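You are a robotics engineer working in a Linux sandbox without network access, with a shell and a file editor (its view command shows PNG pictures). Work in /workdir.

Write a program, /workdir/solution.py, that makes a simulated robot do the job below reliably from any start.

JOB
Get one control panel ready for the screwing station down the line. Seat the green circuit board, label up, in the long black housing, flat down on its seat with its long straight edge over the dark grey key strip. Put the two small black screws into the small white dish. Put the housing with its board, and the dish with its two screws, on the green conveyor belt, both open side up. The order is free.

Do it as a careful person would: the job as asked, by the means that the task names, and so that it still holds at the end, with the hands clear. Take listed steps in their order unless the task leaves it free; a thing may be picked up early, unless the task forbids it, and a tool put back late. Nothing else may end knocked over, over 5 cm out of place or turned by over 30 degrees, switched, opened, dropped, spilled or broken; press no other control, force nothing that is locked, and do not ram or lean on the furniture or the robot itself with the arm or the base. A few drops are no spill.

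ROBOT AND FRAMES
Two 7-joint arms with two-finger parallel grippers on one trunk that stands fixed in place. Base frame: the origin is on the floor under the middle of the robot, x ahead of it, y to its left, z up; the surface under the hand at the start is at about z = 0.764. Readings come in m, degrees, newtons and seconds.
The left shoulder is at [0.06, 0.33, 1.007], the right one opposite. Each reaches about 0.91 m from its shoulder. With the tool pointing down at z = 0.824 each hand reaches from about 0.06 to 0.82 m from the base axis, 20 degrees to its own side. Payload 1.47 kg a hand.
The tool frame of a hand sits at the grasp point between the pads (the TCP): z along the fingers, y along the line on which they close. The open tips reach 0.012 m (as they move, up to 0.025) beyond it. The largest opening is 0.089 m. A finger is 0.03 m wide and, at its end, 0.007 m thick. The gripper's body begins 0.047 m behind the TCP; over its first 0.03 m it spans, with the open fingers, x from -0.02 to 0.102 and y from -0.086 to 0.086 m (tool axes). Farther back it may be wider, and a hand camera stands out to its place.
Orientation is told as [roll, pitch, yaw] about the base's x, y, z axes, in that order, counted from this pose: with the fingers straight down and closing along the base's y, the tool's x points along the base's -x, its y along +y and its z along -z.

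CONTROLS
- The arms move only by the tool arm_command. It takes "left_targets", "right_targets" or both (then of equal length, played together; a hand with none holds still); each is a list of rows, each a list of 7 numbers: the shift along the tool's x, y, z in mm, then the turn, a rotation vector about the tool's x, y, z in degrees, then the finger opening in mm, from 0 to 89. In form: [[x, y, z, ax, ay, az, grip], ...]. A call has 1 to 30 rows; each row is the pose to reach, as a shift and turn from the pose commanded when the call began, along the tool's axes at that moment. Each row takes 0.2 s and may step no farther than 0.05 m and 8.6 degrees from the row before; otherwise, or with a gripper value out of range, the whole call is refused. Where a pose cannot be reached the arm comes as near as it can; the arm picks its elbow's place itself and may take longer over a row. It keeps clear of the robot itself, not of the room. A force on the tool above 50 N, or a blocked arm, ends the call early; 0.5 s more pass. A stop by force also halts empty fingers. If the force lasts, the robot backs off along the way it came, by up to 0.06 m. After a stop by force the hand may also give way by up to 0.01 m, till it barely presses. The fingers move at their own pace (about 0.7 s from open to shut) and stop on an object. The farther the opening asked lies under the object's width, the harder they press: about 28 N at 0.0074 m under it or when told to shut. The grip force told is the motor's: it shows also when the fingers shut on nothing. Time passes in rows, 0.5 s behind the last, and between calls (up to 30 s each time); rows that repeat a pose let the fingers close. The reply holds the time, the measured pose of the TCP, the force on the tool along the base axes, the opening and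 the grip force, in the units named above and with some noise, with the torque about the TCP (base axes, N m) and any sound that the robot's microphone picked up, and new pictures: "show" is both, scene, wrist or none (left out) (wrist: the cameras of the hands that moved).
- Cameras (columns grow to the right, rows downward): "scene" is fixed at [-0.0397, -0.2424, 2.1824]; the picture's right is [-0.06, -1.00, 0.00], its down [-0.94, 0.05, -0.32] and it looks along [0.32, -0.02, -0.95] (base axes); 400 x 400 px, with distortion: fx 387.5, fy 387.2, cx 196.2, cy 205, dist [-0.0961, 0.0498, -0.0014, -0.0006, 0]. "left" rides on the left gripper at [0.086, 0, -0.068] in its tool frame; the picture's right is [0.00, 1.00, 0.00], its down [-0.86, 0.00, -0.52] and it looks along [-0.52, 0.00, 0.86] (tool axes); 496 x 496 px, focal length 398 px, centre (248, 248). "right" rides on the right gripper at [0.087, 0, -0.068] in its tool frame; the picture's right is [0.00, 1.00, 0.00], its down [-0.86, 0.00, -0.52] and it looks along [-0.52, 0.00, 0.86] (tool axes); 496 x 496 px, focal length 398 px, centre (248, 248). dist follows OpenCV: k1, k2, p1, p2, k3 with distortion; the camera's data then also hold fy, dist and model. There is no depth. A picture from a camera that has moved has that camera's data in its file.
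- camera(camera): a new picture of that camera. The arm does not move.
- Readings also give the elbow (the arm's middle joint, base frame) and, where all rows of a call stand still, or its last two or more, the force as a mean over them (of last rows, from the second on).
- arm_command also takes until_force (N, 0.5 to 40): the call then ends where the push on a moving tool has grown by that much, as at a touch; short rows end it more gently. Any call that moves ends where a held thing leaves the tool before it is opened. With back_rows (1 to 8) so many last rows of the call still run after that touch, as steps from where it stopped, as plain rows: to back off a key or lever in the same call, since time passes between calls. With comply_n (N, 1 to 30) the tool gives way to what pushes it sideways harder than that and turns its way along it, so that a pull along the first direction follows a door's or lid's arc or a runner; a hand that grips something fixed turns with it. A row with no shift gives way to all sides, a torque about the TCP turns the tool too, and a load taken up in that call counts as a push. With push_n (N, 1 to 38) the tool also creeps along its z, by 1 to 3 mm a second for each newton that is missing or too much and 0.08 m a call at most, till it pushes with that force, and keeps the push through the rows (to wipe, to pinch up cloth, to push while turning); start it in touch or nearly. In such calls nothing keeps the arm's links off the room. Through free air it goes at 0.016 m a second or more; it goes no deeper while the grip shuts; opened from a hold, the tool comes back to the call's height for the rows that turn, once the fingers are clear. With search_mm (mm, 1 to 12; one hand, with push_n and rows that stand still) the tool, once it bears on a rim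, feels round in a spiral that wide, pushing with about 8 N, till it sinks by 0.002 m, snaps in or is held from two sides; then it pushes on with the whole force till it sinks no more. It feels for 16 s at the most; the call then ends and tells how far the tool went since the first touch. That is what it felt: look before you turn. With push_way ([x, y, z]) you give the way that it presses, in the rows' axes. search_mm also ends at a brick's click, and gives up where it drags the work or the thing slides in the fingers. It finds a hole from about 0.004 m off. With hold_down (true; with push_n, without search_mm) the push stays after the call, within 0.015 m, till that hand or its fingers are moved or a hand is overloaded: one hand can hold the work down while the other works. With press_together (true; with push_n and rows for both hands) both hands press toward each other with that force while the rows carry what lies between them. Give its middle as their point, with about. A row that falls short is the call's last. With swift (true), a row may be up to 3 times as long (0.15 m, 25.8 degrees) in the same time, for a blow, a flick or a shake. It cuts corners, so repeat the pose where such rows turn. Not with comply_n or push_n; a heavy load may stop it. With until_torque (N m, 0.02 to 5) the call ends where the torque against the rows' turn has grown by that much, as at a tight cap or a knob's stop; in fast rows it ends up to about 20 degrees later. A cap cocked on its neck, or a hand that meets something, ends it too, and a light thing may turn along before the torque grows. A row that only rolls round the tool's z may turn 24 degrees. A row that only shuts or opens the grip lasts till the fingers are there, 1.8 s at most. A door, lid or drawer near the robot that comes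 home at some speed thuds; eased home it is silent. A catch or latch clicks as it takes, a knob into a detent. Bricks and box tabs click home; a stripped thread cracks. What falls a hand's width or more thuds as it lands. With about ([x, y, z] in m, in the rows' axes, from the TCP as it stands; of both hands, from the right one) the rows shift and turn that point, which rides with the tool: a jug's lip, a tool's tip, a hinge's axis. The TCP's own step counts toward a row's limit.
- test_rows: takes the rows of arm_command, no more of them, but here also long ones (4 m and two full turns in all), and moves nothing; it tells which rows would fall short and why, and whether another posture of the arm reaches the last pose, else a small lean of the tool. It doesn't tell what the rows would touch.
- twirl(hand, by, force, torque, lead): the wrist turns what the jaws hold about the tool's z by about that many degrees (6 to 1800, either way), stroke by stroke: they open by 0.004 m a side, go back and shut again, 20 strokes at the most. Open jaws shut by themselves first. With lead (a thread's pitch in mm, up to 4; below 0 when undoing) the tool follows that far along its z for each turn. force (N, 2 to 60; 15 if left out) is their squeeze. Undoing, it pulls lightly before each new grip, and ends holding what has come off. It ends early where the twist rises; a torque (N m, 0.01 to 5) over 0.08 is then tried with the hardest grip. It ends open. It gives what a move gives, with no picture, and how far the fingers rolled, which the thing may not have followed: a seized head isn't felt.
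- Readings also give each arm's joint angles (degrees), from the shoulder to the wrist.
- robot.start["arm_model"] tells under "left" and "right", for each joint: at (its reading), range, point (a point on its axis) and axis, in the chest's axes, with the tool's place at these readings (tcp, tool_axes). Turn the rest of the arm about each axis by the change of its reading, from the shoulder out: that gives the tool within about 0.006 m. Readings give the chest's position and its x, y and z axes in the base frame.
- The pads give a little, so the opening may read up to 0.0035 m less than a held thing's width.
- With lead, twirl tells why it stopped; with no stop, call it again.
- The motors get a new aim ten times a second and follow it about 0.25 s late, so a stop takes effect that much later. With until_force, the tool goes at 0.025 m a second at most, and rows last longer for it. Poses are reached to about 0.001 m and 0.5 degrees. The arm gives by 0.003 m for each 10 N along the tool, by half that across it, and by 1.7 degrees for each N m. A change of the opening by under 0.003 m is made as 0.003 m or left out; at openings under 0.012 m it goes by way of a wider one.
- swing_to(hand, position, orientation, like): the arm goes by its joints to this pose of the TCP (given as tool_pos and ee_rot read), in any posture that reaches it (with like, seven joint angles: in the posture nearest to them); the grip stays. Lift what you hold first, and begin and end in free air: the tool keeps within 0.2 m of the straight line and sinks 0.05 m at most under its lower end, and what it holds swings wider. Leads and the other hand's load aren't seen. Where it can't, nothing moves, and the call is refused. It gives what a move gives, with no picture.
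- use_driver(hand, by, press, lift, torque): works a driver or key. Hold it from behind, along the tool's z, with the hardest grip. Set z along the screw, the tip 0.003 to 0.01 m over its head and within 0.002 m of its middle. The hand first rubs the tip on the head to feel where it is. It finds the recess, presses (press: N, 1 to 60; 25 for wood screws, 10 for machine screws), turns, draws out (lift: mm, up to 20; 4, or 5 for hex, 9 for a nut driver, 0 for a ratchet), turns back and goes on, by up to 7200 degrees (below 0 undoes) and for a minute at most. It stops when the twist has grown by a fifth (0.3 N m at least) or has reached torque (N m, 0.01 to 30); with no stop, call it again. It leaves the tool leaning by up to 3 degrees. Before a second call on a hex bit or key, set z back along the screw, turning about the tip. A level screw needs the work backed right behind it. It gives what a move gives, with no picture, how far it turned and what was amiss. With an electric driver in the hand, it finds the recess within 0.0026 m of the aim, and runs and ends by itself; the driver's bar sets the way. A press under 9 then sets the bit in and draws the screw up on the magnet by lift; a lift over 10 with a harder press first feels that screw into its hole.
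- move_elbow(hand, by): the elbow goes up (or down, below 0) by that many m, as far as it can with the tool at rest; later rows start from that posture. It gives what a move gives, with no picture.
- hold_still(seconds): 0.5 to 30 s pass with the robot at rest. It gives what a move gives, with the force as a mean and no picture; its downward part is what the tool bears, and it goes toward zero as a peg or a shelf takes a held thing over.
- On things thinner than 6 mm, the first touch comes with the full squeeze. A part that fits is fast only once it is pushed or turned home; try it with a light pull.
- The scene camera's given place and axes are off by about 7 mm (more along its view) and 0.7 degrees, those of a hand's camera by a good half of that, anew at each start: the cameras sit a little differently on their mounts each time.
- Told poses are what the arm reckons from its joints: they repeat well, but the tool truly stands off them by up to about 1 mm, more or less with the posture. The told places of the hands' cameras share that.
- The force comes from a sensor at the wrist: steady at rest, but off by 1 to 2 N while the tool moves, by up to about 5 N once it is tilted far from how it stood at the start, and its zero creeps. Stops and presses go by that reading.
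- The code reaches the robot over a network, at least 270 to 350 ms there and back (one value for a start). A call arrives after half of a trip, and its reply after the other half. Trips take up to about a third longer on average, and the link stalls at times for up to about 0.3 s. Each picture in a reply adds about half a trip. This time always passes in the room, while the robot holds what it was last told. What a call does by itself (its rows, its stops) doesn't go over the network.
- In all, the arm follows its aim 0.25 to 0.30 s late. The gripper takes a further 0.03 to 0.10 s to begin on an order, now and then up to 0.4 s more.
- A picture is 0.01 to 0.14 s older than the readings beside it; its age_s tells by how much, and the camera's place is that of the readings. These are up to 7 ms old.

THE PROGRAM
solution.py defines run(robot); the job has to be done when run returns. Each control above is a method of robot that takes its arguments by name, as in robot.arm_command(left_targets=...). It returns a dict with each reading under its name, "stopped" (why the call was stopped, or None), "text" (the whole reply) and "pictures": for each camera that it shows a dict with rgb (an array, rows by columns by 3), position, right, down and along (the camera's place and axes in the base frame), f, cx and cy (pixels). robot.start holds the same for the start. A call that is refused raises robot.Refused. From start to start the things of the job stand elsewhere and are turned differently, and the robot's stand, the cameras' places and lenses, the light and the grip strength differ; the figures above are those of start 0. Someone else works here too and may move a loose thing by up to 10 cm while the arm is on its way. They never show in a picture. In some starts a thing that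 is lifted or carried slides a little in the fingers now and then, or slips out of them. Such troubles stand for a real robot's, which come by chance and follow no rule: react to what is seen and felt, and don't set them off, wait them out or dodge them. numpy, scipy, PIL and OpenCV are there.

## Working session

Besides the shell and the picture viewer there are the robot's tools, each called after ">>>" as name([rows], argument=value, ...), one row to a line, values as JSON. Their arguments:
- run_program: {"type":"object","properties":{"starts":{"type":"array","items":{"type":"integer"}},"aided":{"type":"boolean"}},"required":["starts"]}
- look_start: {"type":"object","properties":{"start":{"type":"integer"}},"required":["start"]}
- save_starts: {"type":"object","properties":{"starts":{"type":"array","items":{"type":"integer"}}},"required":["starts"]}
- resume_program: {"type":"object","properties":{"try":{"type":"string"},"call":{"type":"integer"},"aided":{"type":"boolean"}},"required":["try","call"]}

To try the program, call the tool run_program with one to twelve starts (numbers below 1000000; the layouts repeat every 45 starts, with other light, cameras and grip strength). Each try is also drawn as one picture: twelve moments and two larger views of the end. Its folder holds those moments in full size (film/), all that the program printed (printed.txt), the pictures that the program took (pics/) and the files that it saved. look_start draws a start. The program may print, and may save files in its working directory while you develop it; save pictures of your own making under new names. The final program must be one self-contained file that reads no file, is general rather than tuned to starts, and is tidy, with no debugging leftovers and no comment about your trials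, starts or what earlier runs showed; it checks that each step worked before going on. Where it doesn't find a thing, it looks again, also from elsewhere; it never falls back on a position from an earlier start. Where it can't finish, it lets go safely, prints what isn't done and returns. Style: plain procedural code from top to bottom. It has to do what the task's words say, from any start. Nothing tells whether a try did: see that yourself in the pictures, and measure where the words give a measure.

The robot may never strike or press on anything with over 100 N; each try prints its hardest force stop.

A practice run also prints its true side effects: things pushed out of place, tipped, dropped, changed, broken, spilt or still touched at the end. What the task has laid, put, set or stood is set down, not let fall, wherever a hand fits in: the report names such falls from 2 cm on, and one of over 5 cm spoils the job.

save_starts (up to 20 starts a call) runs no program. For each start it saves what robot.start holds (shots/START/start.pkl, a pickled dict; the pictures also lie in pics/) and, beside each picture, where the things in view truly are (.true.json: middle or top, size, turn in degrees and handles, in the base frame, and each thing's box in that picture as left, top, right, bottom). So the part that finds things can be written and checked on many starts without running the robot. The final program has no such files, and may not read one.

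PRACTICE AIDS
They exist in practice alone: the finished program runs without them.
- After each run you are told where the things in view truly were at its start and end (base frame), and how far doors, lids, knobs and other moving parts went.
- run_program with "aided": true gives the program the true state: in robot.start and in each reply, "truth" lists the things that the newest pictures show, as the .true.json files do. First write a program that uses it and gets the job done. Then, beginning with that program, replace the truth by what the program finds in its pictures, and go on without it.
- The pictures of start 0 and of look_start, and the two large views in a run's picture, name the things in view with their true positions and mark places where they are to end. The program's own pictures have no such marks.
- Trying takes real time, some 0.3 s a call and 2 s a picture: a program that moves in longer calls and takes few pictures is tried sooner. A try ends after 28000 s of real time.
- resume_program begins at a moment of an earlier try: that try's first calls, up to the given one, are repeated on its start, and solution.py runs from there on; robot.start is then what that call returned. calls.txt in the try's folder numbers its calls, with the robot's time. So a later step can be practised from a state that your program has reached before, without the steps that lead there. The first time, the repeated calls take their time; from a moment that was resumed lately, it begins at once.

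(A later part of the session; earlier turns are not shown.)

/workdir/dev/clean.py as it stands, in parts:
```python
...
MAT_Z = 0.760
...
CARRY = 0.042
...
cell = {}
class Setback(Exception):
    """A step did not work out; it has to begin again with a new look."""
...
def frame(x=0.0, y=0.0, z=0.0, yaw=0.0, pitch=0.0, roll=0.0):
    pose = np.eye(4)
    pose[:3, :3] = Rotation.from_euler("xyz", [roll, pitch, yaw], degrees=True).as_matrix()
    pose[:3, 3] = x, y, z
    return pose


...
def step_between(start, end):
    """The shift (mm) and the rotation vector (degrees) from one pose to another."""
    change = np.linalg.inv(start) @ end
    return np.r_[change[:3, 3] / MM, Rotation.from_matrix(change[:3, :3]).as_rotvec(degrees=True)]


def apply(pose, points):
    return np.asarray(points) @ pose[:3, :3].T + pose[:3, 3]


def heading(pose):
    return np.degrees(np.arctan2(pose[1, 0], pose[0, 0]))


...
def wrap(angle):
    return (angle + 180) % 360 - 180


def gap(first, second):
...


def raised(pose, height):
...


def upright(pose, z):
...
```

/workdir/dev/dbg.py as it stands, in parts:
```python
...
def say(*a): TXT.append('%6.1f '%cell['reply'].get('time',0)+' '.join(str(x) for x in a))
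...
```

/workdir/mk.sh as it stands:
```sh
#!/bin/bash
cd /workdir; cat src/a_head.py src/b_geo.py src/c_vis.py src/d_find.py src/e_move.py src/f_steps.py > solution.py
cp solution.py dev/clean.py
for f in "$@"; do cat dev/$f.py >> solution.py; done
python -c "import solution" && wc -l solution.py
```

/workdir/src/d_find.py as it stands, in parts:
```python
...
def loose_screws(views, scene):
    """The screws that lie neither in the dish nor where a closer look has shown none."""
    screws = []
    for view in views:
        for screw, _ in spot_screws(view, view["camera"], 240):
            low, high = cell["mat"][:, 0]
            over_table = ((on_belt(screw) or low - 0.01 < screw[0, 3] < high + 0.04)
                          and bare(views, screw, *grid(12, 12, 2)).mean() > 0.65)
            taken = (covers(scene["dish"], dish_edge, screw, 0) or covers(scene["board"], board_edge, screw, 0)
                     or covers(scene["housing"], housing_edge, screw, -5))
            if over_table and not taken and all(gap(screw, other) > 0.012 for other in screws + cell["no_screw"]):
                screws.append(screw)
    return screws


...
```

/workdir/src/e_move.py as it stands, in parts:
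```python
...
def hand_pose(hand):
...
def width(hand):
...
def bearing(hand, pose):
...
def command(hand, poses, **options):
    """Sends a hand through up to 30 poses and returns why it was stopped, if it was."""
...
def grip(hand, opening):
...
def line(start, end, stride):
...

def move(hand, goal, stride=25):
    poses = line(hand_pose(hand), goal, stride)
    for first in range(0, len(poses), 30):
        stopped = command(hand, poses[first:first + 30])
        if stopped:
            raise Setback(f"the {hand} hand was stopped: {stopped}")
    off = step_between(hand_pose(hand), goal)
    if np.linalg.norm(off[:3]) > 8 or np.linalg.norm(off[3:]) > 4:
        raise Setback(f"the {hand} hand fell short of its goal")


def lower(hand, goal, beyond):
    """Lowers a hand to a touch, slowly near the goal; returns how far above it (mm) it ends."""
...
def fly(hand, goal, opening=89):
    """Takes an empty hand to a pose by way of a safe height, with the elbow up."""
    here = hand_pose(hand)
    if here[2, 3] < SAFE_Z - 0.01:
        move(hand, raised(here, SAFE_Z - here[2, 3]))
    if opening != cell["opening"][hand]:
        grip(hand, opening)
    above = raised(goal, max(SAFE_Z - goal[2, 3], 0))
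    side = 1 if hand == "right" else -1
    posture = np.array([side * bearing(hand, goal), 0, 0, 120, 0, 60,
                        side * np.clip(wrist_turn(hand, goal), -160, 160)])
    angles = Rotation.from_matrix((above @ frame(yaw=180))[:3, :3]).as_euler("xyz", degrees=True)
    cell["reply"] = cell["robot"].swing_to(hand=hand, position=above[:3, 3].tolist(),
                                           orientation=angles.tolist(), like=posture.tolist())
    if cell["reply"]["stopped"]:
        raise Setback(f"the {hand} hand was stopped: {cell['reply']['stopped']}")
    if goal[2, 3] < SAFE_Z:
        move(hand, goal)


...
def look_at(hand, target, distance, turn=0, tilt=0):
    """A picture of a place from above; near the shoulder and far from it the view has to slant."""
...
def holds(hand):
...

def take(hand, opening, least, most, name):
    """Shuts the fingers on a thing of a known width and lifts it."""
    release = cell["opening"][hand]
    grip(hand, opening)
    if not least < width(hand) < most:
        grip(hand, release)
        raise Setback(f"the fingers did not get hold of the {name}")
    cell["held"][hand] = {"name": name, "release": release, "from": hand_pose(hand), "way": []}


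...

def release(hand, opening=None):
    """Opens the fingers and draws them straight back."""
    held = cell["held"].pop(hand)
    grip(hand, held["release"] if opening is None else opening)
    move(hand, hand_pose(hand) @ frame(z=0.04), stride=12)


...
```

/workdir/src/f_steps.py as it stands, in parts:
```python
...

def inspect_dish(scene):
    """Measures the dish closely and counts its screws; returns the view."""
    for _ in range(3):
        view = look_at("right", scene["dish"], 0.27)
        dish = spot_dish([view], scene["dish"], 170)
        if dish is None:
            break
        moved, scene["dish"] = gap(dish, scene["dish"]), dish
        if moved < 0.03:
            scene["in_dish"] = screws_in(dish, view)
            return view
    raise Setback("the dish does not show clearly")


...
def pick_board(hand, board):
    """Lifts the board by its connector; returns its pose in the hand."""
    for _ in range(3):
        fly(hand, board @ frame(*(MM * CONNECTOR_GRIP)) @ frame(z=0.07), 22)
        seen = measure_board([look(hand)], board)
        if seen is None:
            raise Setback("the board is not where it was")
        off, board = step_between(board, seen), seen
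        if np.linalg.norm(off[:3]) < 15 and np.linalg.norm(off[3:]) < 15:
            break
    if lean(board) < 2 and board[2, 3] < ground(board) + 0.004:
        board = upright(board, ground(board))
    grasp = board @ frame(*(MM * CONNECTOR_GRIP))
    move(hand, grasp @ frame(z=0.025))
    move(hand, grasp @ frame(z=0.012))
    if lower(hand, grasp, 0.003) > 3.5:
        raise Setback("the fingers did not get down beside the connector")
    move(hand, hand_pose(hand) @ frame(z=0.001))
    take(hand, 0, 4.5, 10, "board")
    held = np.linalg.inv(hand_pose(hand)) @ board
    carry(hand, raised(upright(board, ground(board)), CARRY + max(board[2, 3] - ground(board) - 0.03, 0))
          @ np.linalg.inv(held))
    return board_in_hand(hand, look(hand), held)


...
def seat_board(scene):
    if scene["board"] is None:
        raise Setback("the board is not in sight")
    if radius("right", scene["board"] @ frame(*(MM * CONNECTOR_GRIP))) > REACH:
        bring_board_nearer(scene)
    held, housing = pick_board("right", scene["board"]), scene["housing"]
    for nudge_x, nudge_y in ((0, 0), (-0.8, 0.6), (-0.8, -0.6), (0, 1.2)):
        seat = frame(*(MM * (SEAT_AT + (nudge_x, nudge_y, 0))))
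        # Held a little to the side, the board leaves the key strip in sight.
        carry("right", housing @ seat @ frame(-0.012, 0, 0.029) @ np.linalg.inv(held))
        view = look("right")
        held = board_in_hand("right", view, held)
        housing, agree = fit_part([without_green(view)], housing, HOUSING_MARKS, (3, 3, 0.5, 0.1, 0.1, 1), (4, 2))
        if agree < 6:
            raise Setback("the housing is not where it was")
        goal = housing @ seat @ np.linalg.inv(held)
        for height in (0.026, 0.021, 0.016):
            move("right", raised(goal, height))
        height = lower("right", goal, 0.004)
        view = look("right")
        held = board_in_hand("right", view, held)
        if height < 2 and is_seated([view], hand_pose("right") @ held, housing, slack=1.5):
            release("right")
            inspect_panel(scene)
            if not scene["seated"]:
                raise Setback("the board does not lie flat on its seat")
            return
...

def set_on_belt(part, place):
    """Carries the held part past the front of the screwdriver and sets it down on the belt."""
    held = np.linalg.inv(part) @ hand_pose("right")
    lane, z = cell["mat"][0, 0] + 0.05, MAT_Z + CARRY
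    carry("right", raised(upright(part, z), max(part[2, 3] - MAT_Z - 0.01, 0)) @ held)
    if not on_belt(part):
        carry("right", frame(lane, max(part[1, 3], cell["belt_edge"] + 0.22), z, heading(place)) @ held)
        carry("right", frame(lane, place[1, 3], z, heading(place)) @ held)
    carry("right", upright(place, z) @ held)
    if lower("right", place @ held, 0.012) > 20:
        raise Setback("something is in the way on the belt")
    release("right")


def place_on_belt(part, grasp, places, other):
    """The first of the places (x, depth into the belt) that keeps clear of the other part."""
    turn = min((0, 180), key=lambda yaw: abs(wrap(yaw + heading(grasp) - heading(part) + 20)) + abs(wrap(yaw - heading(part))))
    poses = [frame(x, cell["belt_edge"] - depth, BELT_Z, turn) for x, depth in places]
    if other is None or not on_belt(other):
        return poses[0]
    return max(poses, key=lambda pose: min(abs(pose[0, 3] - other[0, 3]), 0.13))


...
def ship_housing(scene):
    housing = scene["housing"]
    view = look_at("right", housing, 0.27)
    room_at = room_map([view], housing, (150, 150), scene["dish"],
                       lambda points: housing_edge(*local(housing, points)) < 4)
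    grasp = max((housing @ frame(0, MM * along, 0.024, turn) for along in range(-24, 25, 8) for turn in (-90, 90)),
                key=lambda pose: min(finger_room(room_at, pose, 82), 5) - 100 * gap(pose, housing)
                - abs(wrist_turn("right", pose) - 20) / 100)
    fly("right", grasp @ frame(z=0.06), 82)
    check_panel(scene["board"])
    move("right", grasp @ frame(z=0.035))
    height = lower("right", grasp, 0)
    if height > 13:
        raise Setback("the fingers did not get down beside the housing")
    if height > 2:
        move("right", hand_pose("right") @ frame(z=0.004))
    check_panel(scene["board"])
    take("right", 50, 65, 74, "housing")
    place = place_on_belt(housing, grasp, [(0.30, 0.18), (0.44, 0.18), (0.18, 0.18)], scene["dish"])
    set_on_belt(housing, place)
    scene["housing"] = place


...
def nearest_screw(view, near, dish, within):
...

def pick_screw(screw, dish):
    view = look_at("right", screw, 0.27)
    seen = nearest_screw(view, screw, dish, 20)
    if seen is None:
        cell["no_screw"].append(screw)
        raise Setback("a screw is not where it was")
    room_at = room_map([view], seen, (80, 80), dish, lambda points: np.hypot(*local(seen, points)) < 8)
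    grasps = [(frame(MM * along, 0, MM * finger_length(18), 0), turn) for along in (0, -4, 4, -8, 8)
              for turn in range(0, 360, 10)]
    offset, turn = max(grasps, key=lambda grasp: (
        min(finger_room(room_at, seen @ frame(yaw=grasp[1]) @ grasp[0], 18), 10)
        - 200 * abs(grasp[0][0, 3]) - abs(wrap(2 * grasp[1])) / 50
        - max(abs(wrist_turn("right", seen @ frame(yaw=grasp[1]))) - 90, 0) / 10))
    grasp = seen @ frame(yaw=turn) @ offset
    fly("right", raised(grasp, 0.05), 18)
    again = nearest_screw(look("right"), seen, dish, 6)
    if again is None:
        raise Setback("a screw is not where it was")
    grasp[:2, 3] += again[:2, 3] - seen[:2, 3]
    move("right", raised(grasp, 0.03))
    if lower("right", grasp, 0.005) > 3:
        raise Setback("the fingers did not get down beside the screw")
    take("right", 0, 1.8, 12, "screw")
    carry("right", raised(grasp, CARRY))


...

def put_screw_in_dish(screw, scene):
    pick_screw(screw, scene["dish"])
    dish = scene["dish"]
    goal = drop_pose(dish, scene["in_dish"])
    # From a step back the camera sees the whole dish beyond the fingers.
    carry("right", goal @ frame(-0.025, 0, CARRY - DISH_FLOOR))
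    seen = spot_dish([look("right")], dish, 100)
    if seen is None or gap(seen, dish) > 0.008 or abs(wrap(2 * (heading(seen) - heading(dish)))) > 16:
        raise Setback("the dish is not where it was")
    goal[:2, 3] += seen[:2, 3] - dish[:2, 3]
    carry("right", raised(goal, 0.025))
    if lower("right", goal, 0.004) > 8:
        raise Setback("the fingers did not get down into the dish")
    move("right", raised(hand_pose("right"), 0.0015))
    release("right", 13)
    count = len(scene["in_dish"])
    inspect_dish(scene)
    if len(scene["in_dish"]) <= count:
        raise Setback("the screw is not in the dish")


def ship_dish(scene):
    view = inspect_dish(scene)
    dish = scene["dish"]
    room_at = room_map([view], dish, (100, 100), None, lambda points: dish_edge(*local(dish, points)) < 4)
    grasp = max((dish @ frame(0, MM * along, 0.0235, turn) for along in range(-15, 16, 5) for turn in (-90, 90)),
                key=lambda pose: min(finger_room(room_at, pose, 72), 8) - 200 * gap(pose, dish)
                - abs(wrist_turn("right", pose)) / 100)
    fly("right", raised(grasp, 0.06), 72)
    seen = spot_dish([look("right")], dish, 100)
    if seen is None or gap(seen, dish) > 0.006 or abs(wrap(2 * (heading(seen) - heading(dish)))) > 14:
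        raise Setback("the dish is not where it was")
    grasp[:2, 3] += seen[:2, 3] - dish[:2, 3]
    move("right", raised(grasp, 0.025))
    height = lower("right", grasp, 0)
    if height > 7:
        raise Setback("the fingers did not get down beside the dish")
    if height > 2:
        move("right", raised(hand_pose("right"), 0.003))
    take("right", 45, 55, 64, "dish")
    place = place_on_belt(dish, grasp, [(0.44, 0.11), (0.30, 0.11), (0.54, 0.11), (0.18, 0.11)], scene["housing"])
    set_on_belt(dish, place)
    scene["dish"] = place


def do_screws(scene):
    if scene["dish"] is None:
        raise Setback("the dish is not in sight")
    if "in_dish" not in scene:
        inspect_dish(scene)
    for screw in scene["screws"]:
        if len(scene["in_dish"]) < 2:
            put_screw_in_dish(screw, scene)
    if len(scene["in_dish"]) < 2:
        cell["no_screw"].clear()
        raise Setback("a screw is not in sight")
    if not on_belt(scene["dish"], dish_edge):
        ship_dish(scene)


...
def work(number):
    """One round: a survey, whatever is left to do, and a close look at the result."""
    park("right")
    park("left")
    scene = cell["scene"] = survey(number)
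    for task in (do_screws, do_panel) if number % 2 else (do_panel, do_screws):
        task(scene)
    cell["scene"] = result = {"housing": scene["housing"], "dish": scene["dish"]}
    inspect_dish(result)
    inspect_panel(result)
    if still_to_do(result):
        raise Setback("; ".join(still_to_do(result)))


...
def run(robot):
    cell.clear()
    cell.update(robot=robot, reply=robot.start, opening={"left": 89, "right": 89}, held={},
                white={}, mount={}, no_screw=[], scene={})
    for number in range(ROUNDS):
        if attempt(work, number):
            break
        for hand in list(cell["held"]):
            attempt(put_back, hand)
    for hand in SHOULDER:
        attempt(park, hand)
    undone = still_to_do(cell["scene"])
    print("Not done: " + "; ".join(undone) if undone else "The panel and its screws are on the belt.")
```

View /workdir/view/a.png

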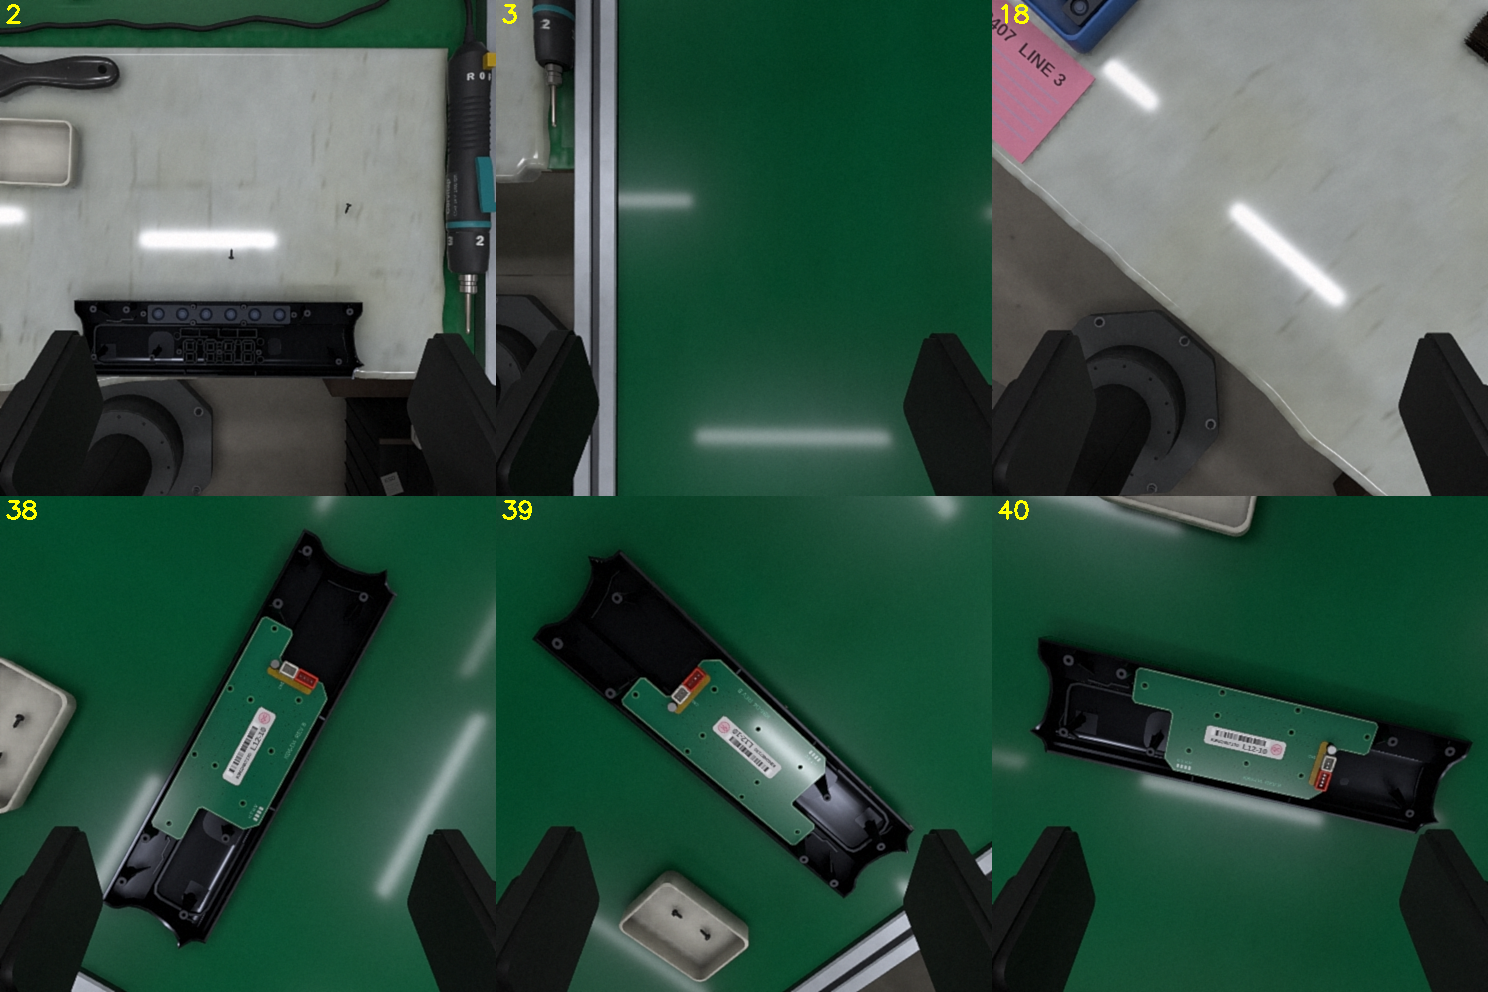

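```bash
cd /workdir && python - <<'E'
def sub(path,a,b):
    s=open(path).read(); assert s.count(a)==1,(path,a,s.count(a)); open(path,'w').write(s.replace(a,b))
e='src/e_move.py'; f='src/f_steps.py'
sub(e,'''def move(hand, goal, stride=25):
    poses = line(hand_pose(hand), goal, stride)
    for first in range(0, len(poses), 30):
        stopped = command(hand, poses[first:first + 30])
        if stopped:
            raise Setback(f"the {hand} hand was stopped: {stopped}")
    off = step_between(hand_pose(hand), goal)
''','''def move(hand, *goals, stride=25):
    poses = [pose for start, end in zip([hand_pose(hand), *goals], goals) for pose in line(start, end, stride)]
    for first in range(0, len(poses), 28):
        stopped = command(hand, poses[first:first + 28])
        if stopped:
            raise Setback(f"the {hand} hand was {stopped}")
    off = step_between(hand_pose(hand), goals[-1])
''')
sub(e,'''f"the {hand} hand was stopped: {cell['reply']['stopped']}"''','''f"the {hand} hand was {cell['reply']['stopped']}"''')
s=open(e).read(); a=s.index('def take('); b=s.index('def release(')
s=s[:a]+'''def take(hand, name, part, opening, least, most):
    """Shuts the fingers on a part of a known width."""
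    before = cell["opening"][hand]
    grip(hand, opening)
    if not least < width(hand) < most:
        grip(hand, before)
        raise Setback(f"the fingers did not get hold of the {name}")
    here = hand_pose(hand)
    cell["held"][hand] = {"name": name, "release": before, "from": here, "way": [],
                          "middle": apply(np.linalg.inv(here), part[:3, 3])}


def carry(hand, goal):
    """Moves a held part's middle on a straight line, turning it the way that the wrist has room for."""
    held, here = cell["held"][hand], hand_pose(hand)
    held["way"].append(here)
    wrist = cell["reply"][hand + "_joint angles"][6] * (1 if hand == "right" else -1)
    wrist += bearing(hand, goal) - bearing(hand, here)
    turn = min(wrap(heading(goal) - heading(here)) + np.array([0, -360, 360]), key=lambda by: abs(wrist - by))
    start, end = apply(here, held["middle"]), apply(goal, held["middle"])
    shares = np.linspace(0, 1, int(abs(turn) // 35) + 2)[1:-1]
    move(hand, *[frame(*(start + share * (end - start)), share * turn) @ frame(*-start) @ here for share in shares],
         goal)
    if not holds(hand):
        raise Setback(f"the {held['name']} slipped out of the fingers")


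def transport(hand, goal):
    """Carries a part; between the mat and the belt it passes in front of the screwdriver."""
    start, end = (apply(pose, cell["held"][hand]["middle"]) for pose in (hand_pose(hand), goal))
    edge, lane = cell["belt_edge"], cell["mat"][0, 0] + 0.05
    if (start[1] < edge) != (end[1] < edge):
        for y in (start[1], end[1]):
            carry(hand, frame(lane - end[0], (y if y < edge else max(y, edge + 0.22)) - end[1]) @ goal)
    carry(hand, goal)


'''+s[b:]
open(e,'w').write(s)
sub(f,'take(hand, 0, 4.5, 10, "board")','take(hand, "board", board, 0, 4.5, 10)')
sub(f,'take("right", 50, 65, 74, "housing")','take("right", "housing", housing, 50, 65, 74)')
sub(f,'take("right", 0, 1.8, 12, "screw")','take("right", "screw", again, 0, 1.8, 12)')
sub(f,'take("right", 45, 55, 64, "dish")','take("right", "dish", seen, 45, 55, 64)')
sub(f,'''        carry("right", housing @ seat @ frame(-0.012''','''        transport("right", housing @ seat @ frame(-0.012''')
sub(f,'''    carry("right", goal @ frame(-0.025''','''    transport("right", goal @ frame(-0.025''')
sub(f,'''        for height in (0.026, 0.021, 0.016):
            move("right", raised(goal, height))
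''','''        move("right", raised(goal, 0.026))
        move("right", raised(goal, 0.021))
        move("right", raised(goal, 0.016))
''')
s=open(f).read(); a=s.index('def set_on_belt('); b=s.index('def place_on_belt(')
s=s[:a]+'''def set_on_belt(part, place):
    held = np.linalg.inv(part) @ hand_pose("right")
    carry("right", upright(part, max(part[2, 3] + 0.03, MAT_Z + CARRY)) @ held)
    transport("right", upright(place, MAT_Z + CARRY) @ held)
    if lower("right", place @ held, 0.012) > 20:
        raise Setback("something is in the way on the belt")
    release("right")


'''+s[b:]
open(f,'w').write(s)
sub(f,'''def pick_screw(screw, dish):
    view = look_at("right", screw, 0.27)
    seen = nearest_screw(view, screw, dish, 20)
    if seen is None:
        cell["no_screw"].append(screw)
        raise Setback("a screw is not where it was")
    room_at''','''def pick_screw(view, seen, dish):
    room_at''')
sub(f,'''def put_screw_in_dish(screw, scene):
    pick_screw(screw, scene["dish"])
    dish = scene["dish"]
''','''def put_screw_in_dish(scene):
    dish = scene["dish"]
''')
sub(f,'''    for screw in scene["screws"]:
        if len(scene["in_dish"]) < 2:
            put_screw_in_dish(screw, scene)
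    if len(scene["in_dish"]) < 2:
        cell["no_screw"].clear()
        raise Setback("a screw is not in sight")
''','''    for place in scene["screws"]:
        if len(scene["in_dish"]) < 2:
            view = look_at("right", place, 0.27)
            screw = nearest_screw(view, place, scene["dish"], 20)
            if screw is not None:
                pick_screw(view, screw, scene["dish"])
                put_screw_in_dish(scene)
    if len(scene["in_dish"]) < 2:
        raise Setback("a screw is not in sight")
''')
sub(f,'''    if "in_dish" not in scene:
        inspect_dish(scene)
''','''    inspect_dish(scene)
''')
sub(f,'if number % 2 else','if number % 4 == 3 else')
sub(f,' no_screw=[],','')
sub('src/d_find.py',' + cell["no_screw"]','')
sub('src/d_find.py','''"""The screws that lie neither in the dish nor where a closer look has shown none."""''','''"""What looks like a screw on the mat or the belt."""''')
E
cat > dev/chaos.py <<'E'

# ======== practice only: the hand lets go on the way, to try the ways back ========
import os
CH=dict(done=0)
_move=move
def move(hand,*goals,stride=25):
    h=cell['held'].get(hand)
    if h and PLAN and h['name']==PLAN[0][0]:
        here=hand_pose(hand)
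        if gap(here,goals[-1])>0.04:
            CH['done']+=1
            if CH['done']==PLAN[0][1]:
                poses=[p for a,b in zip([here,*goals],goals) for p in line(a,b,stride)]
                n=max(1,int(len(poses)*PLAN[0][2])); 
                for i in range(0,n,28): command(hand,poses[i:min(i+28,n)])
                grip(hand,min(h['release']+6,89)); say('CHAOS',PLAN.pop(0)); CH['done']=0
                raise Setback('chaos')
    return _move(hand,*goals,stride=stride)
PLANS=[[('board',1,1.0),('housing',1,0.6),('dish',2,0.55)],
       [('board',1,0.85),('housing',1,0.85),('screw',1,0.9),('dish',2,0.75)],
       [('board',1,0.7),('housing',1,0.4),('screw',1,1.0),('dish',2,0.95)],
       [('board',1,0.93),('housing',2,0.5),('dish',1,0.5),('dish',2,0.65)]]
_run2=run
def run(robot):
    global PLAN
    PLAN=list(PLANS[int(abs(robot.start['left_tool_pos'][1])*1e4)%4]); print('PLAN',PLAN)
    _run2(robot)
E
./mk.sh dbg chaos
```

```text
1170 solution.py
```

>>> run_program(starts=[11,12,13,14,15,17], aided=true)

```text
start 11: the program ran to its end; ended at 837 s after 388 calls; force stops 0; side effects: panel housing was let fall 4 cm into its place; screw dish was let fall 3 cm into its place; picture: runs/011_start11/film.png
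truly, at the start (base frame, m): circuit board middle [0.585, 0.116, 0.765], turned 3.0 degrees; board seat top [0.421, -0.248, 0.772], turned -90.0 degrees; screw dish top [0.572, -0.342, 0.762], turned -78.0 degrees; panel housing middle [0.419, -0.249, 0.775], turned -90.0 degrees; conveyor belt middle [0.285, -0.786, 0.728], turned -90.0 degrees; screw dish middle [0.572, -0.342, 0.769], turned -78.0 degrees; screwdriver bit middle [0.466, -0.478, 0.771], turned to -0.0 degrees (shut 0.0, open 360.0); screwdriver trigger middle [0.558, -0.48, 0.795], turned to -0.0 degrees (shut 0.0, open 9.0); torque ring middle [0.499, -0.478, 0.771], turned to -0.0 degrees (shut -90.0, open 90.0); silicone key strip middle [0.44, -0.249, 0.767], turned -90.0 degrees; electric screwdriver middle [0.593, -0.478, 0.771], turned -90.0 degrees; direction switch middle [0.665, -0.485, 0.791], slid to 0.005 (shut -0.005, open 0.005); broad dust brush middle [0.661, -0.04, 0.768], turned 92.0 degrees; silicone key strip middle [0.537, 0.267, 0.768], turned -2.0 degrees
truly, at the end (base frame, m): circuit board middle [0.373, -0.704, 0.781], turned -90.0 degrees; small black screw middle [0.413, -0.556, 0.775], turned -32.0 degrees; screw dish top [0.419, -0.521, 0.773], turned -91.0 degrees; small black screw middle [0.404, -0.531, 0.776], turned 124.0 degrees; panel housing middle [0.371, -0.706, 0.779], turned -90.0 degrees; conveyor belt middle [0.285, -0.786, 0.728], turned -90.0 degrees; screw dish middle [0.419, -0.521, 0.78], turned -91.0 degrees; screwdriver bit middle [0.466, -0.478, 0.771], turned to 0.0 degrees (shut 0.0, open 360.0); torque ring middle [0.499, -0.478, 0.771], turned to -0.0 degrees (shut -90.0, open 90.0); lot card middle [0.416, 0.3, 0.761], turned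 -90.0 degrees; screwdriver trigger middle [0.558, -0.48, 0.795], turned to -0.0 degrees (shut 0.0, open 9.0); silicone key strip middle [0.543, 0.333, 0.768], turned -3.0 degrees; silicone key strip middle [0.539, 0.311, 0.768], turned -3.0 degrees; electric screwdriver middle [0.593, -0.478, 0.771], turned -90.0 degrees; key strip tray middle [0.54, 0.3, 0.771], turned -92.0 degrees; silicone key strip middle [0.543, 0.289, 0.768], turned -1.0 degrees
truly, parts that move: screwdriver bit turns from 0 (shut) to 360 (open) degrees: -0 at the start, -0 to -0 on the way, 0 at the end; screwdriver trigger turns from 0 (shut) to 9 (open) degrees: -0 at the start, -0 to -0 on the way, -0 at the end; torque ring turns from -90 (shut) to 90 (open) degrees: -0 at the start, -0 to -0 on the way, -0 at the end; direction switch slides from -5 (shut) to 5 (open) mm: 5 at the start, 5 to 5 on the way, 5 at the end; tester power switch turns from -12 (shut) to 12 (open) degrees: -12 at the start, -12 to -12 on the way, -12 at the end; test button slides from 0 (shut) to 4 (open) mm: -0 at the start, -0 to -0 on the way, -0 at the end; tester lid turns from 0 (shut) to 100 (open) degrees: -0 at the start, -0 to -0 on the way, -0 at the end; screwdriver speed dial turns from -45 (shut) to 45 (open) degrees: 45 at the start, 45 to 45 on the way, 45 at the end
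PLAN [('board', 1, 0.93), ('housing', 2, 0.5), ('dish', 1, 0.5), ('dish', 2, 0.65)]
Setback: chaos
Setback: the right hand was stopped in row 10 (right hand): the held thing left the tool; the commanded pose is now the measured one
Setback: the right hand was stopped in row 2 (right hand): the held thing left the tool; the commanded pose is now the measured one
Setback: the screw slipped out of the fingers
Setback: the right hand was stopped in row 1 (right hand): the held thing left the tool; the commanded pose is now the measured one
Setback: chaos
Setback: the right hand was stopped in row 4 (right hand): the held thing left the tool; the commanded pose is now the measured one
Setback: chaos
Setback: chaos
Setback: the dish is not where it was
Setback: the dish is not in sight
Setback: the dish is not where it was
Not done: the dish is not on the belt
t 837.0 pics 123

start 12: the program ran to its end; ended at 603 s after 289 calls; force stops 0; side effects: screw dish was let fall 3 cm into its place; picture: runs/011_start12/film.png
truly, at the start (base frame, m): circuit board middle [0.497, 0.15, 0.765], turned 120.0 degrees; board seat top [0.421, -0.248, 0.772], turned -90.0 degrees; small black screw middle [0.475, -0.288, 0.762], turned -45.0 degrees; screw dish top [0.55, -0.393, 0.762], turned 28.0 degrees; small black screw middle [0.537, -0.097, 0.762], turned -124.0 degrees; panel housing middle [0.419, -0.249, 0.775], turned -90.0 degrees; conveyor belt middle [0.285, -0.786, 0.728], turned -90.0 degrees; screw dish middle [0.55, -0.393, 0.769], turned 28.0 degrees; screwdriver bit middle [0.466, -0.478, 0.771], turned to -0.0 degrees (shut 0.0, open 360.0); torque ring middle [0.499, -0.478, 0.771], turned to -0.0 degrees (shut -90.0, open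 90.0); screwdriver trigger middle [0.558, -0.48, 0.795], turned to -0.0 degrees (shut 0.0, open 9.0); broad dust brush middle [0.661, -0.04, 0.768], turned 92.0 degrees; silicone key strip middle [0.44, -0.249, 0.767], turned -90.0 degrees; electric screwdriver middle [0.593, -0.478, 0.771], turned -90.0 degrees; direction switch middle [0.665, -0.485, 0.791], slid to 0.005 (shut -0.005, open 0.005); silicone key strip middle [0.537, 0.267, 0.768], turned -2.0 degrees
truly, at the end (base frame, m): circuit board middle [0.3, -0.718, 0.781], turned -90.0 degrees; board seat top [0.301, -0.718, 0.776], turned -90.0 degrees; small black screw middle [0.416, -0.595, 0.77], turned -58.0 degrees; screw dish top [0.427, -0.624, 0.766], turned 90.0 degrees; small black screw middle [0.443, -0.651, 0.77], turned -97.0 degrees; panel housing middle [0.299, -0.719, 0.779], turned -90.0 degrees; conveyor belt middle [0.285, -0.786, 0.728], turned -90.0 degrees; screw dish middle [0.427, -0.624, 0.773], turned 90.0 degrees; screwdriver bit middle [0.466, -0.478, 0.771], turned to 0.0 degrees (shut 0.0, open 360.0); torque ring middle [0.499, -0.478, 0.771], turned to -0.0 degrees (shut -90.0, open 90.0); lot card middle [0.416, 0.3, 0.761], turned -90.0 degrees; silicone key strip middle [0.32, -0.719, 0.771], turned -90.0 degrees; screwdriver trigger middle [0.558, -0.48, 0.795], turned to -0.0 degrees (shut 0.0, open 9.0); silicone key strip middle [0.543, 0.333, 0.768], turned -3.0 degrees; silicone key strip middle [0.539, 0.311, 0.768], turned -3.0 degrees; key strip tray middle [0.54, 0.3, 0.771], turned -92.0 degrees
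truly, parts that move: screwdriver bit turns from 0 (shut) to 360 (open) degrees: -0 at the start, -0 to -0 on the way, 0 at the end; torque ring turns from -90 (shut) to 90 (open) degrees: -0 at the start, -0 to -0 on the way, -0 at the end; screwdriver trigger turns from 0 (shut) to 9 (open) degrees: -0 at the start, -0 to -0 on the way, -0 at the end; direction switch slides from -5 (shut) to 5 (open) mm: 5 at the start, 5 to 5 on the way, 5 at the end; tester power switch turns from -12 (shut) to 12 (open) degrees: -12 at the start, -12 to -12 on the way, -12 at the end; test button slides from 0 (shut) to 4 (open) mm: -0 at the start, -0 to -0 on the way, -0 at the end; screwdriver speed dial turns from -45 (shut) to 45 (open) degrees: 45 at the start, 45 to 45 on the way, 45 at the end; supply power switch turns from -12 (shut) to 12 (open) degrees: 12 at the start, 12 to 12 on the way, 12 at the end
PLAN [('board', 1, 0.7), ('housing', 1, 0.4), ('screw', 1, 1.0), ('dish', 2, 0.95)]
Setback: chaos
Setback: chaos
Setback: chaos
Setback: the right hand was stopped in row 5 (right hand): the held thing left the tool; the commanded pose is now the measured one
Setback: the screw is not in the dish
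Setback: chaos
The panel and its screws are on the belt.
t 602.9 pics 87

start 13: the program ran to its end; ended at 406 s after 182 calls; force stops 0; side effects: none; picture: runs/011_start13/film.png
truly, at the start (base frame, m): circuit board middle [0.473, 0.066, 0.765], turned -115.0 degrees; board seat top [0.371, -0.248, 0.772], turned -90.0 degrees; screw dish top [0.471, -0.214, 0.762], turned 41.0 degrees; panel housing middle [0.369, -0.249, 0.775], turned -90.0 degrees; conveyor belt middle [0.235, -0.786, 0.728], turned -90.0 degrees; screw dish middle [0.471, -0.214, 0.769], turned 41.0 degrees; screwdriver trigger middle [0.508, -0.48, 0.795], turned to -0.0 degrees (shut 0.0, open 9.0); screwdriver bit middle [0.416, -0.478, 0.771], turned to -0.0 degrees (shut 0.0, open 360.0); torque ring middle [0.449, -0.478, 0.771], turned to -0.0 degrees (shut -90.0, open 90.0); electric screwdriver middle [0.543, -0.478, 0.771], turned -90.0 degrees; silicone key strip middle [0.39, -0.249, 0.767], turned -90.0 degrees; direction switch middle [0.615, -0.484, 0.791], slid to 0.005 (shut -0.005, open 0.005); broad dust brush middle [0.611, -0.04, 0.768], turned 92.0 degrees
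truly, at the end (base frame, m): circuit board middle [0.384, -0.181, 0.792], turned -96.0 degrees; board seat top [0.371, -0.248, 0.772], turned -90.0 degrees; screw dish top [0.471, -0.214, 0.762], turned 41.0 degrees; panel housing middle [0.369, -0.249, 0.775], turned -90.0 degrees; conveyor belt middle [0.235, -0.786, 0.728], turned -90.0 degrees; screw dish middle [0.471, -0.214, 0.769], turned 41.0 degrees; screwdriver bit middle [0.416, -0.478, 0.771], turned to -0.0 degrees (shut 0.0, open 360.0); torque ring middle [0.449, -0.478, 0.771], turned to -0.0 degrees (shut -90.0, open 90.0); screwdriver trigger middle [0.508, -0.48, 0.795], turned to -0.0 degrees (shut 0.0, open 9.0); lot card middle [0.366, 0.3, 0.761], turned -90.0 degrees; silicone key strip middle [0.493, 0.333, 0.768], turned -3.0 degrees; silicone key strip middle [0.489, 0.311, 0.768], turned -3.0 degrees; electric screwdriver middle [0.543, -0.478, 0.771], turned -90.0 degrees; key strip tray middle [0.49, 0.3, 0.771], turned -92.0 degrees; silicone key strip middle [0.493, 0.289, 0.768], turned -1.0 degrees; silicone key strip middle [0.487, 0.267, 0.768], turned -2.0 degrees
truly, parts that move: screwdriver trigger turns from 0 (shut) to 9 (open) degrees: -0 at the start, -0 to -0 on the way, -0 at the end; screwdriver bit turns from 0 (shut) to 360 (open) degrees: -0 at the start, -0 to -0 on the way, -0 at the end; torque ring turns from -90 (shut) to 90 (open) degrees: -0 at the start, -0 to -0 on the way, -0 at the end; direction switch slides from -5 (shut) to 5 (open) mm: 5 at the start, 5 to 5 on the way, 5 at the end; tester power switch turns from -12 (shut) to 12 (open) degrees: -12 at the start, -12 to -12 on the way, -12 at the end; test button slides from 0 (shut) to 4 (open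) mm: -0 at the start, -0 to -0 on the way, -0 at the end; tester lid turns from 0 (shut) to 100 (open) degrees: -0 at the start, -0 to -0 on the way, -0 at the end; counter reset button slides from 0 (shut) to 4 (open) mm: -0 at the start, -0 to -0 on the way, -0 at the end
PLAN [('board', 1, 0.85), ('housing', 1, 0.85), ('screw', 1, 0.9), ('dish', 2, 0.75)]
Setback: chaos
Setback: it found no way there; nothing moved
Setback: the housing does not show clearly
Setback: the housing does not show clearly
Setback: it found no way there; nothing moved
Setback: the housing does not show clearly
Setback: the housing does not show clearly
Setback: it found no way there; nothing moved
Setback: the housing does not show clearly
Setback: the housing does not show clearly
Setback: the housing is not in sight
Setback: the housing does not show clearly
Not done: the board is not seated in the housing; the housing is not on the belt; the two screws are not in the dish; the dish is not on the belt
t 405.8 pics 77

start 14: the program ran to its end; ended at 440 s after 197 calls; force stops 0; side effects: none; picture: runs/011_start14/film.png
truly, at the start (base frame, m): circuit board middle [0.477, -0.01, 0.765], turned -166.0 degrees; board seat top [0.371, -0.248, 0.772], turned -90.0 degrees; small black screw middle [0.481, -0.268, 0.762], turned -16.0 degrees; screw dish top [0.603, -0.262, 0.762], turned 125.0 degrees; small black screw middle [0.345, 0.088, 0.762], turned 36.0 degrees; panel housing middle [0.369, -0.249, 0.775], turned -90.0 degrees; conveyor belt middle [0.235, -0.786, 0.728], turned -90.0 degrees; screw dish middle [0.603, -0.262, 0.769], turned 125.0 degrees; screwdriver trigger middle [0.508, -0.48, 0.795], turned to -0.0 degrees (shut 0.0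, open 9.0); torque ring middle [0.449, -0.478, 0.771], turned to -0.0 degrees (shut -90.0, open 90.0); screwdriver bit middle [0.416, -0.478, 0.771], turned to -0.0 degrees (shut 0.0, open 360.0); electric screwdriver middle [0.543, -0.478, 0.771], turned -90.0 degrees; direction switch middle [0.615, -0.485, 0.791], slid to 0.005 (shut -0.005, open 0.005); silicone key strip middle [0.39, -0.249, 0.767], turned -90.0 degrees; broad dust brush middle [0.611, -0.04, 0.768], turned 92.0 degrees; silicone key strip middle [0.487, 0.267, 0.768], turned -2.0 degrees
truly, at the end (base frame, m): circuit board middle [0.382, -0.202, 0.79], turned -109.0 degrees; board seat top [0.371, -0.248, 0.772], turned -90.0 degrees; small black screw middle [0.481, -0.268, 0.762], turned -16.0 degrees; screw dish top [0.603, -0.262, 0.762], turned 125.0 degrees; small black screw middle [0.345, 0.088, 0.762], turned 36.0 degrees; panel housing middle [0.369, -0.249, 0.775], turned -90.0 degrees; conveyor belt middle [0.235, -0.786, 0.728], turned -90.0 degrees; screw dish middle [0.603, -0.262, 0.769], turned 125.0 degrees; screwdriver bit middle [0.416, -0.478, 0.771], turned to -0.0 degrees (shut 0.0, open 360.0); torque ring middle [0.449, -0.478, 0.771], turned to -0.0 degrees (shut -90.0, open 90.0); screwdriver trigger middle [0.508, -0.48, 0.795], turned to -0.0 degrees (shut 0.0, open 9.0); lot card middle [0.366, 0.3, 0.761], turned -90.0 degrees; silicone key strip middle [0.493, 0.333, 0.768], turned -3.0 degrees; silicone key strip middle [0.489, 0.311, 0.768], turned -3.0 degrees; electric screwdriver middle [0.543, -0.478, 0.771], turned -90.0 degrees; key strip tray middle [0.49, 0.3, 0.771], turned -92.0 degrees
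truly, parts that move: screwdriver trigger turns from 0 (shut) to 9 (open) degrees: -0 at the start, -0 to -0 on the way, -0 at the end; torque ring turns from -90 (shut) to 90 (open) degrees: -0 at the start, -0 to -0 on the way, -0 at the end; screwdriver bit turns from 0 (shut) to 360 (open) degrees: -0 at the start, -0 to -0 on the way, -0 at the end; direction switch slides from -5 (shut) to 5 (open) mm: 5 at the start, 5 to 5 on the way, 5 at the end; tester power switch turns from -12 (shut) to 12 (open) degrees: -12 at the start, -12 to -12 on the way, -12 at the end; test button slides from 0 (shut) to 4 (open) mm: -0 at the start, -0 to -0 on the way, -0 at the end; counter reset button slides from 0 (shut) to 4 (open) mm: -0 at the start, -0 to -0 on the way, -0 at the end; screwdriver speed dial turns from -45 (shut) to 45 (open) degrees: 45 at the start, 45 to 45 on the way, 45 at the end
PLAN [('board', 1, 0.85), ('housing', 1, 0.85), ('screw', 1, 0.9), ('dish', 2, 0.75)]
Setback: chaos
Setback: the housing does not show clearly
Setback: the housing does not show clearly
Setback: the housing does not show clearly
Setback: the housing does not show clearly
Setback: the housing does not show clearly
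Setback: the housing does not show clearly
Setback: the housing does not show clearly
Setback: the housing does not show clearly
Setback: the housing does not show clearly
Setback: the housing does not show clearly
Setback: the housing does not show clearly
Not done: the board is not seated in the housing; the housing is not on the belt; the two screws are not in the dish; the dish is not on the belt
t 440.2 pics 86

start 15: the program ran to its end; ended at 696 s after 315 calls; force stops 0; side effects: none; picture: runs/011_start15/film.png
truly, at the start (base frame, m): circuit board middle [0.54, -0.039, 0.765], turned -177.0 degrees; board seat top [0.421, -0.248, 0.772], turned -90.0 degrees; screw dish top [0.617, -0.282, 0.762], turned -2.0 degrees; small black screw middle [0.539, -0.145, 0.762], turned -161.0 degrees; panel housing middle [0.419, -0.249, 0.775], turned -90.0 degrees; conveyor belt middle [0.285, -0.786, 0.728], turned -90.0 degrees; screw dish middle [0.617, -0.282, 0.769], turned -2.0 degrees; silicone key strip middle [0.44, -0.249, 0.767], turned -90.0 degrees; broad dust brush middle [0.661, -0.04, 0.768], turned 92.0 degrees; screwdriver bit middle [0.466, -0.478, 0.771], turned to -0.0 degrees (shut 0.0, open 360.0); torque ring middle [0.499, -0.478, 0.771], turned to -0.0 degrees (shut -90.0, open 90.0); screwdriver trigger middle [0.558, -0.48, 0.795], turned to -0.0 degrees (shut 0.0, open 9.0); silicone key strip middle [0.537, 0.267, 0.768], turned -2.0 degrees; electric screwdriver middle [0.593, -0.478, 0.771], turned -90.0 degrees; screwdriver cord middle [0.774, -0.194, 0.757]; silicone key strip middle [0.543, 0.289, 0.768], turned -1.0 degrees
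truly, at the end (base frame, m): circuit board middle [0.421, -0.464, 0.788], turned -89.0 degrees; board seat top [0.423, -0.463, 0.783], turned -89.0 degrees; small black screw middle [0.408, -0.439, 0.791], turned 67.0 degrees; screw dish top [0.424, -0.474, 0.796], turned -91.0 degrees; small black screw middle [0.418, -0.456, 0.796], turned 19.0 degrees; panel housing middle [0.421, -0.464, 0.786], turned -89.0 degrees; conveyor belt middle [0.285, -0.786, 0.728], turned -90.0 degrees; screw dish middle [0.423, -0.473, 0.802], turned -91.0 degrees; silicone key strip middle [0.442, -0.463, 0.78], turned -89.0 degrees; screwdriver bit middle [0.466, -0.478, 0.771], turned to 0.0 degrees (shut 0.0, open 360.0); torque ring middle [0.499, -0.478, 0.771], turned to -0.0 degrees (shut -90.0, open 90.0); lot card middle [0.416, 0.3, 0.761], turned -90.0 degrees; screwdriver trigger middle [0.558, -0.48, 0.795], turned to -0.0 degrees (shut 0.0, open 9.0); silicone key strip middle [0.543, 0.333, 0.768], turned -3.0 degrees; silicone key strip middle [0.539, 0.311, 0.768], turned -3.0 degrees; electric screwdriver middle [0.593, -0.478, 0.771], turned -90.0 degrees
truly, parts that move: screwdriver bit turns from 0 (shut) to 360 (open) degrees: -0 at the start, -0 to -0 on the way, 0 at the end; torque ring turns from -90 (shut) to 90 (open) degrees: -0 at the start, -0 to -0 on the way, -0 at the end; screwdriver trigger turns from 0 (shut) to 9 (open) degrees: -0 at the start, -0 to -0 on the way, -0 at the end; direction switch slides from -5 (shut) to 5 (open) mm: 5 at the start, 5 to 5 on the way, 5 at the end; tester power switch turns from -12 (shut) to 12 (open) degrees: -12 at the start, -12 to -12 on the way, -12 at the end; tester lid turns from 0 (shut) to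 100 (open) degrees: -0 at the start, -0 to -0 on the way, -0 at the end; screwdriver speed dial turns from -45 (shut) to 45 (open) degrees: 45 at the start, 45 to 45 on the way, 45 at the end; supply power switch turns from -12 (shut) to 12 (open) degrees: 12 at the start, 12 to 12 on the way, 12 at the end
PLAN [('board', 1, 1.0), ('housing', 1, 0.6), ('dish', 2, 0.55)]
Setback: chaos
Setback: chaos
Setback: the right hand was stopped in row 5 (right hand): the held thing left the tool; the commanded pose is now the measured one
Setback: chaos
Setback: the housing does not show clearly
Setback: the board is not in sight
Setback: the board is not in sight
Setback: the dish is not in sight
Setback: the board is not in sight
Setback: the housing does not show clearly
Setback: the board is not in sight
Setback: the dish is not in sight
Not done: the board is not seated in the housing; the housing is not on the belt; the two screws are not in the dish; the dish is not on the belt
t 695.7 pics 110

start 17: the program ran to its end; ended at 839 s after 402 calls; force stops 0; side effects: panel housing was let fall 4 cm into its place; screw dish was let fall 3 cm into its place; picture: runs/011_start17/film.png
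truly, at the start (base frame, m): circuit board middle [0.537, -0.009, 0.765], turned 51.0 degrees; board seat top [0.471, -0.298, 0.772], turned -90.0 degrees; small black screw middle [0.433, -0.139, 0.762], turned 61.0 degrees; screw dish top [0.699, -0.373, 0.762], turned 76.0 degrees; panel housing middle [0.469, -0.299, 0.775], turned -90.0 degrees; conveyor belt middle [0.335, -0.836, 0.728], turned -90.0 degrees; screw dish middle [0.699, -0.373, 0.769], turned 76.0 degrees; screwdriver bit middle [0.516, -0.528, 0.771], turned to -0.0 degrees (shut 0.0, open 360.0); torque ring middle [0.549, -0.528, 0.771], turned to -0.0 degrees (shut -90.0, open 90.0); screwdriver trigger middle [0.608, -0.53, 0.795], turned to -0.0 degrees (shut 0.0, open 9.0); silicone key strip middle [0.49, -0.299, 0.767], turned -90.0 degrees; electric screwdriver middle [0.643, -0.528, 0.771], turned -90.0 degrees; direction switch middle [0.715, -0.535, 0.791], slid to 0.005 (shut -0.005, open 0.005); lot card middle [0.466, 0.25, 0.761], turned -90.0 degrees
truly, at the end (base frame, m): circuit board middle [0.4, -0.767, 0.781], turned -90.0 degrees; board seat top [0.401, -0.767, 0.776], turned -90.0 degrees; small black screw middle [0.484, -0.607, 0.776], turned -11.0 degrees; screw dish top [0.474, -0.578, 0.772], turned 87.0 degrees; panel housing middle [0.399, -0.768, 0.779], turned -90.0 degrees; conveyor belt middle [0.335, -0.836, 0.728], turned -90.0 degrees; screw dish middle [0.474, -0.578, 0.779], turned 87.0 degrees; screwdriver bit middle [0.516, -0.528, 0.771], turned to -0.0 degrees (shut 0.0, open 360.0); torque ring middle [0.549, -0.528, 0.771], turned to -0.0 degrees (shut -90.0, open 90.0); screwdriver trigger middle [0.608, -0.53, 0.795], turned to -0.0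 degrees (shut 0.0, open 9.0); silicone key strip middle [0.42, -0.768, 0.771], turned -90.0 degrees; lot card middle [0.466, 0.25, 0.761], turned -90.0 degrees; electric screwdriver middle [0.643, -0.528, 0.771], turned -90.0 degrees; silicone key strip middle [0.593, 0.283, 0.768], turned -3.0 degrees; silicone key strip middle [0.589, 0.261, 0.768], turned -3.0 degrees; key strip tray middle [0.59, 0.25, 0.771], turned -92.0 degrees
truly, parts that move: screwdriver bit turns from 0 (shut) to 360 (open) degrees: -0 at the start, -0 to -0 on the way, -0 at the end; torque ring turns from -90 (shut) to 90 (open) degrees: -0 at the start, -0 to -0 on the way, -0 at the end; screwdriver trigger turns from 0 (shut) to 9 (open) degrees: -0 at the start, -0 to -0 on the way, -0 at the end; direction switch slides from -5 (shut) to 5 (open) mm: 5 at the start, 5 to 5 on the way, 5 at the end; test button slides from 0 (shut) to 4 (open) mm: -0 at the start, -0 to -0 on the way, -0 at the end; tester power switch turns from -12 (shut) to 12 (open) degrees: -12 at the start, -12 to -12 on the way, -12 at the end; counter reset button slides from 0 (shut) to 4 (open) mm: -0 at the start, -0 to -0 on the way, -0 at the end; tester lid turns from 0 (shut) to 100 (open) degrees: -0 at the start, -0 to -0 on the way, -0 at the end
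PLAN [('board', 1, 0.93), ('housing', 2, 0.5), ('dish', 1, 0.5), ('dish', 2, 0.65)]
Setback: chaos
Setback: chaos
Setback: the fingers did not get hold of the screw
Setback: chaos
Setback: chaos
Setback: the dish is not where it was
Setback: the dish is not where it was
Setback: the dish is not where it was
Setback: the dish is not where it was
Setback: the dish is not where it was
Setback: the dish is not where it was
Setback: the dish is not where it was
Not done: the dish is not on the belt
t 839.2 pics 134
```

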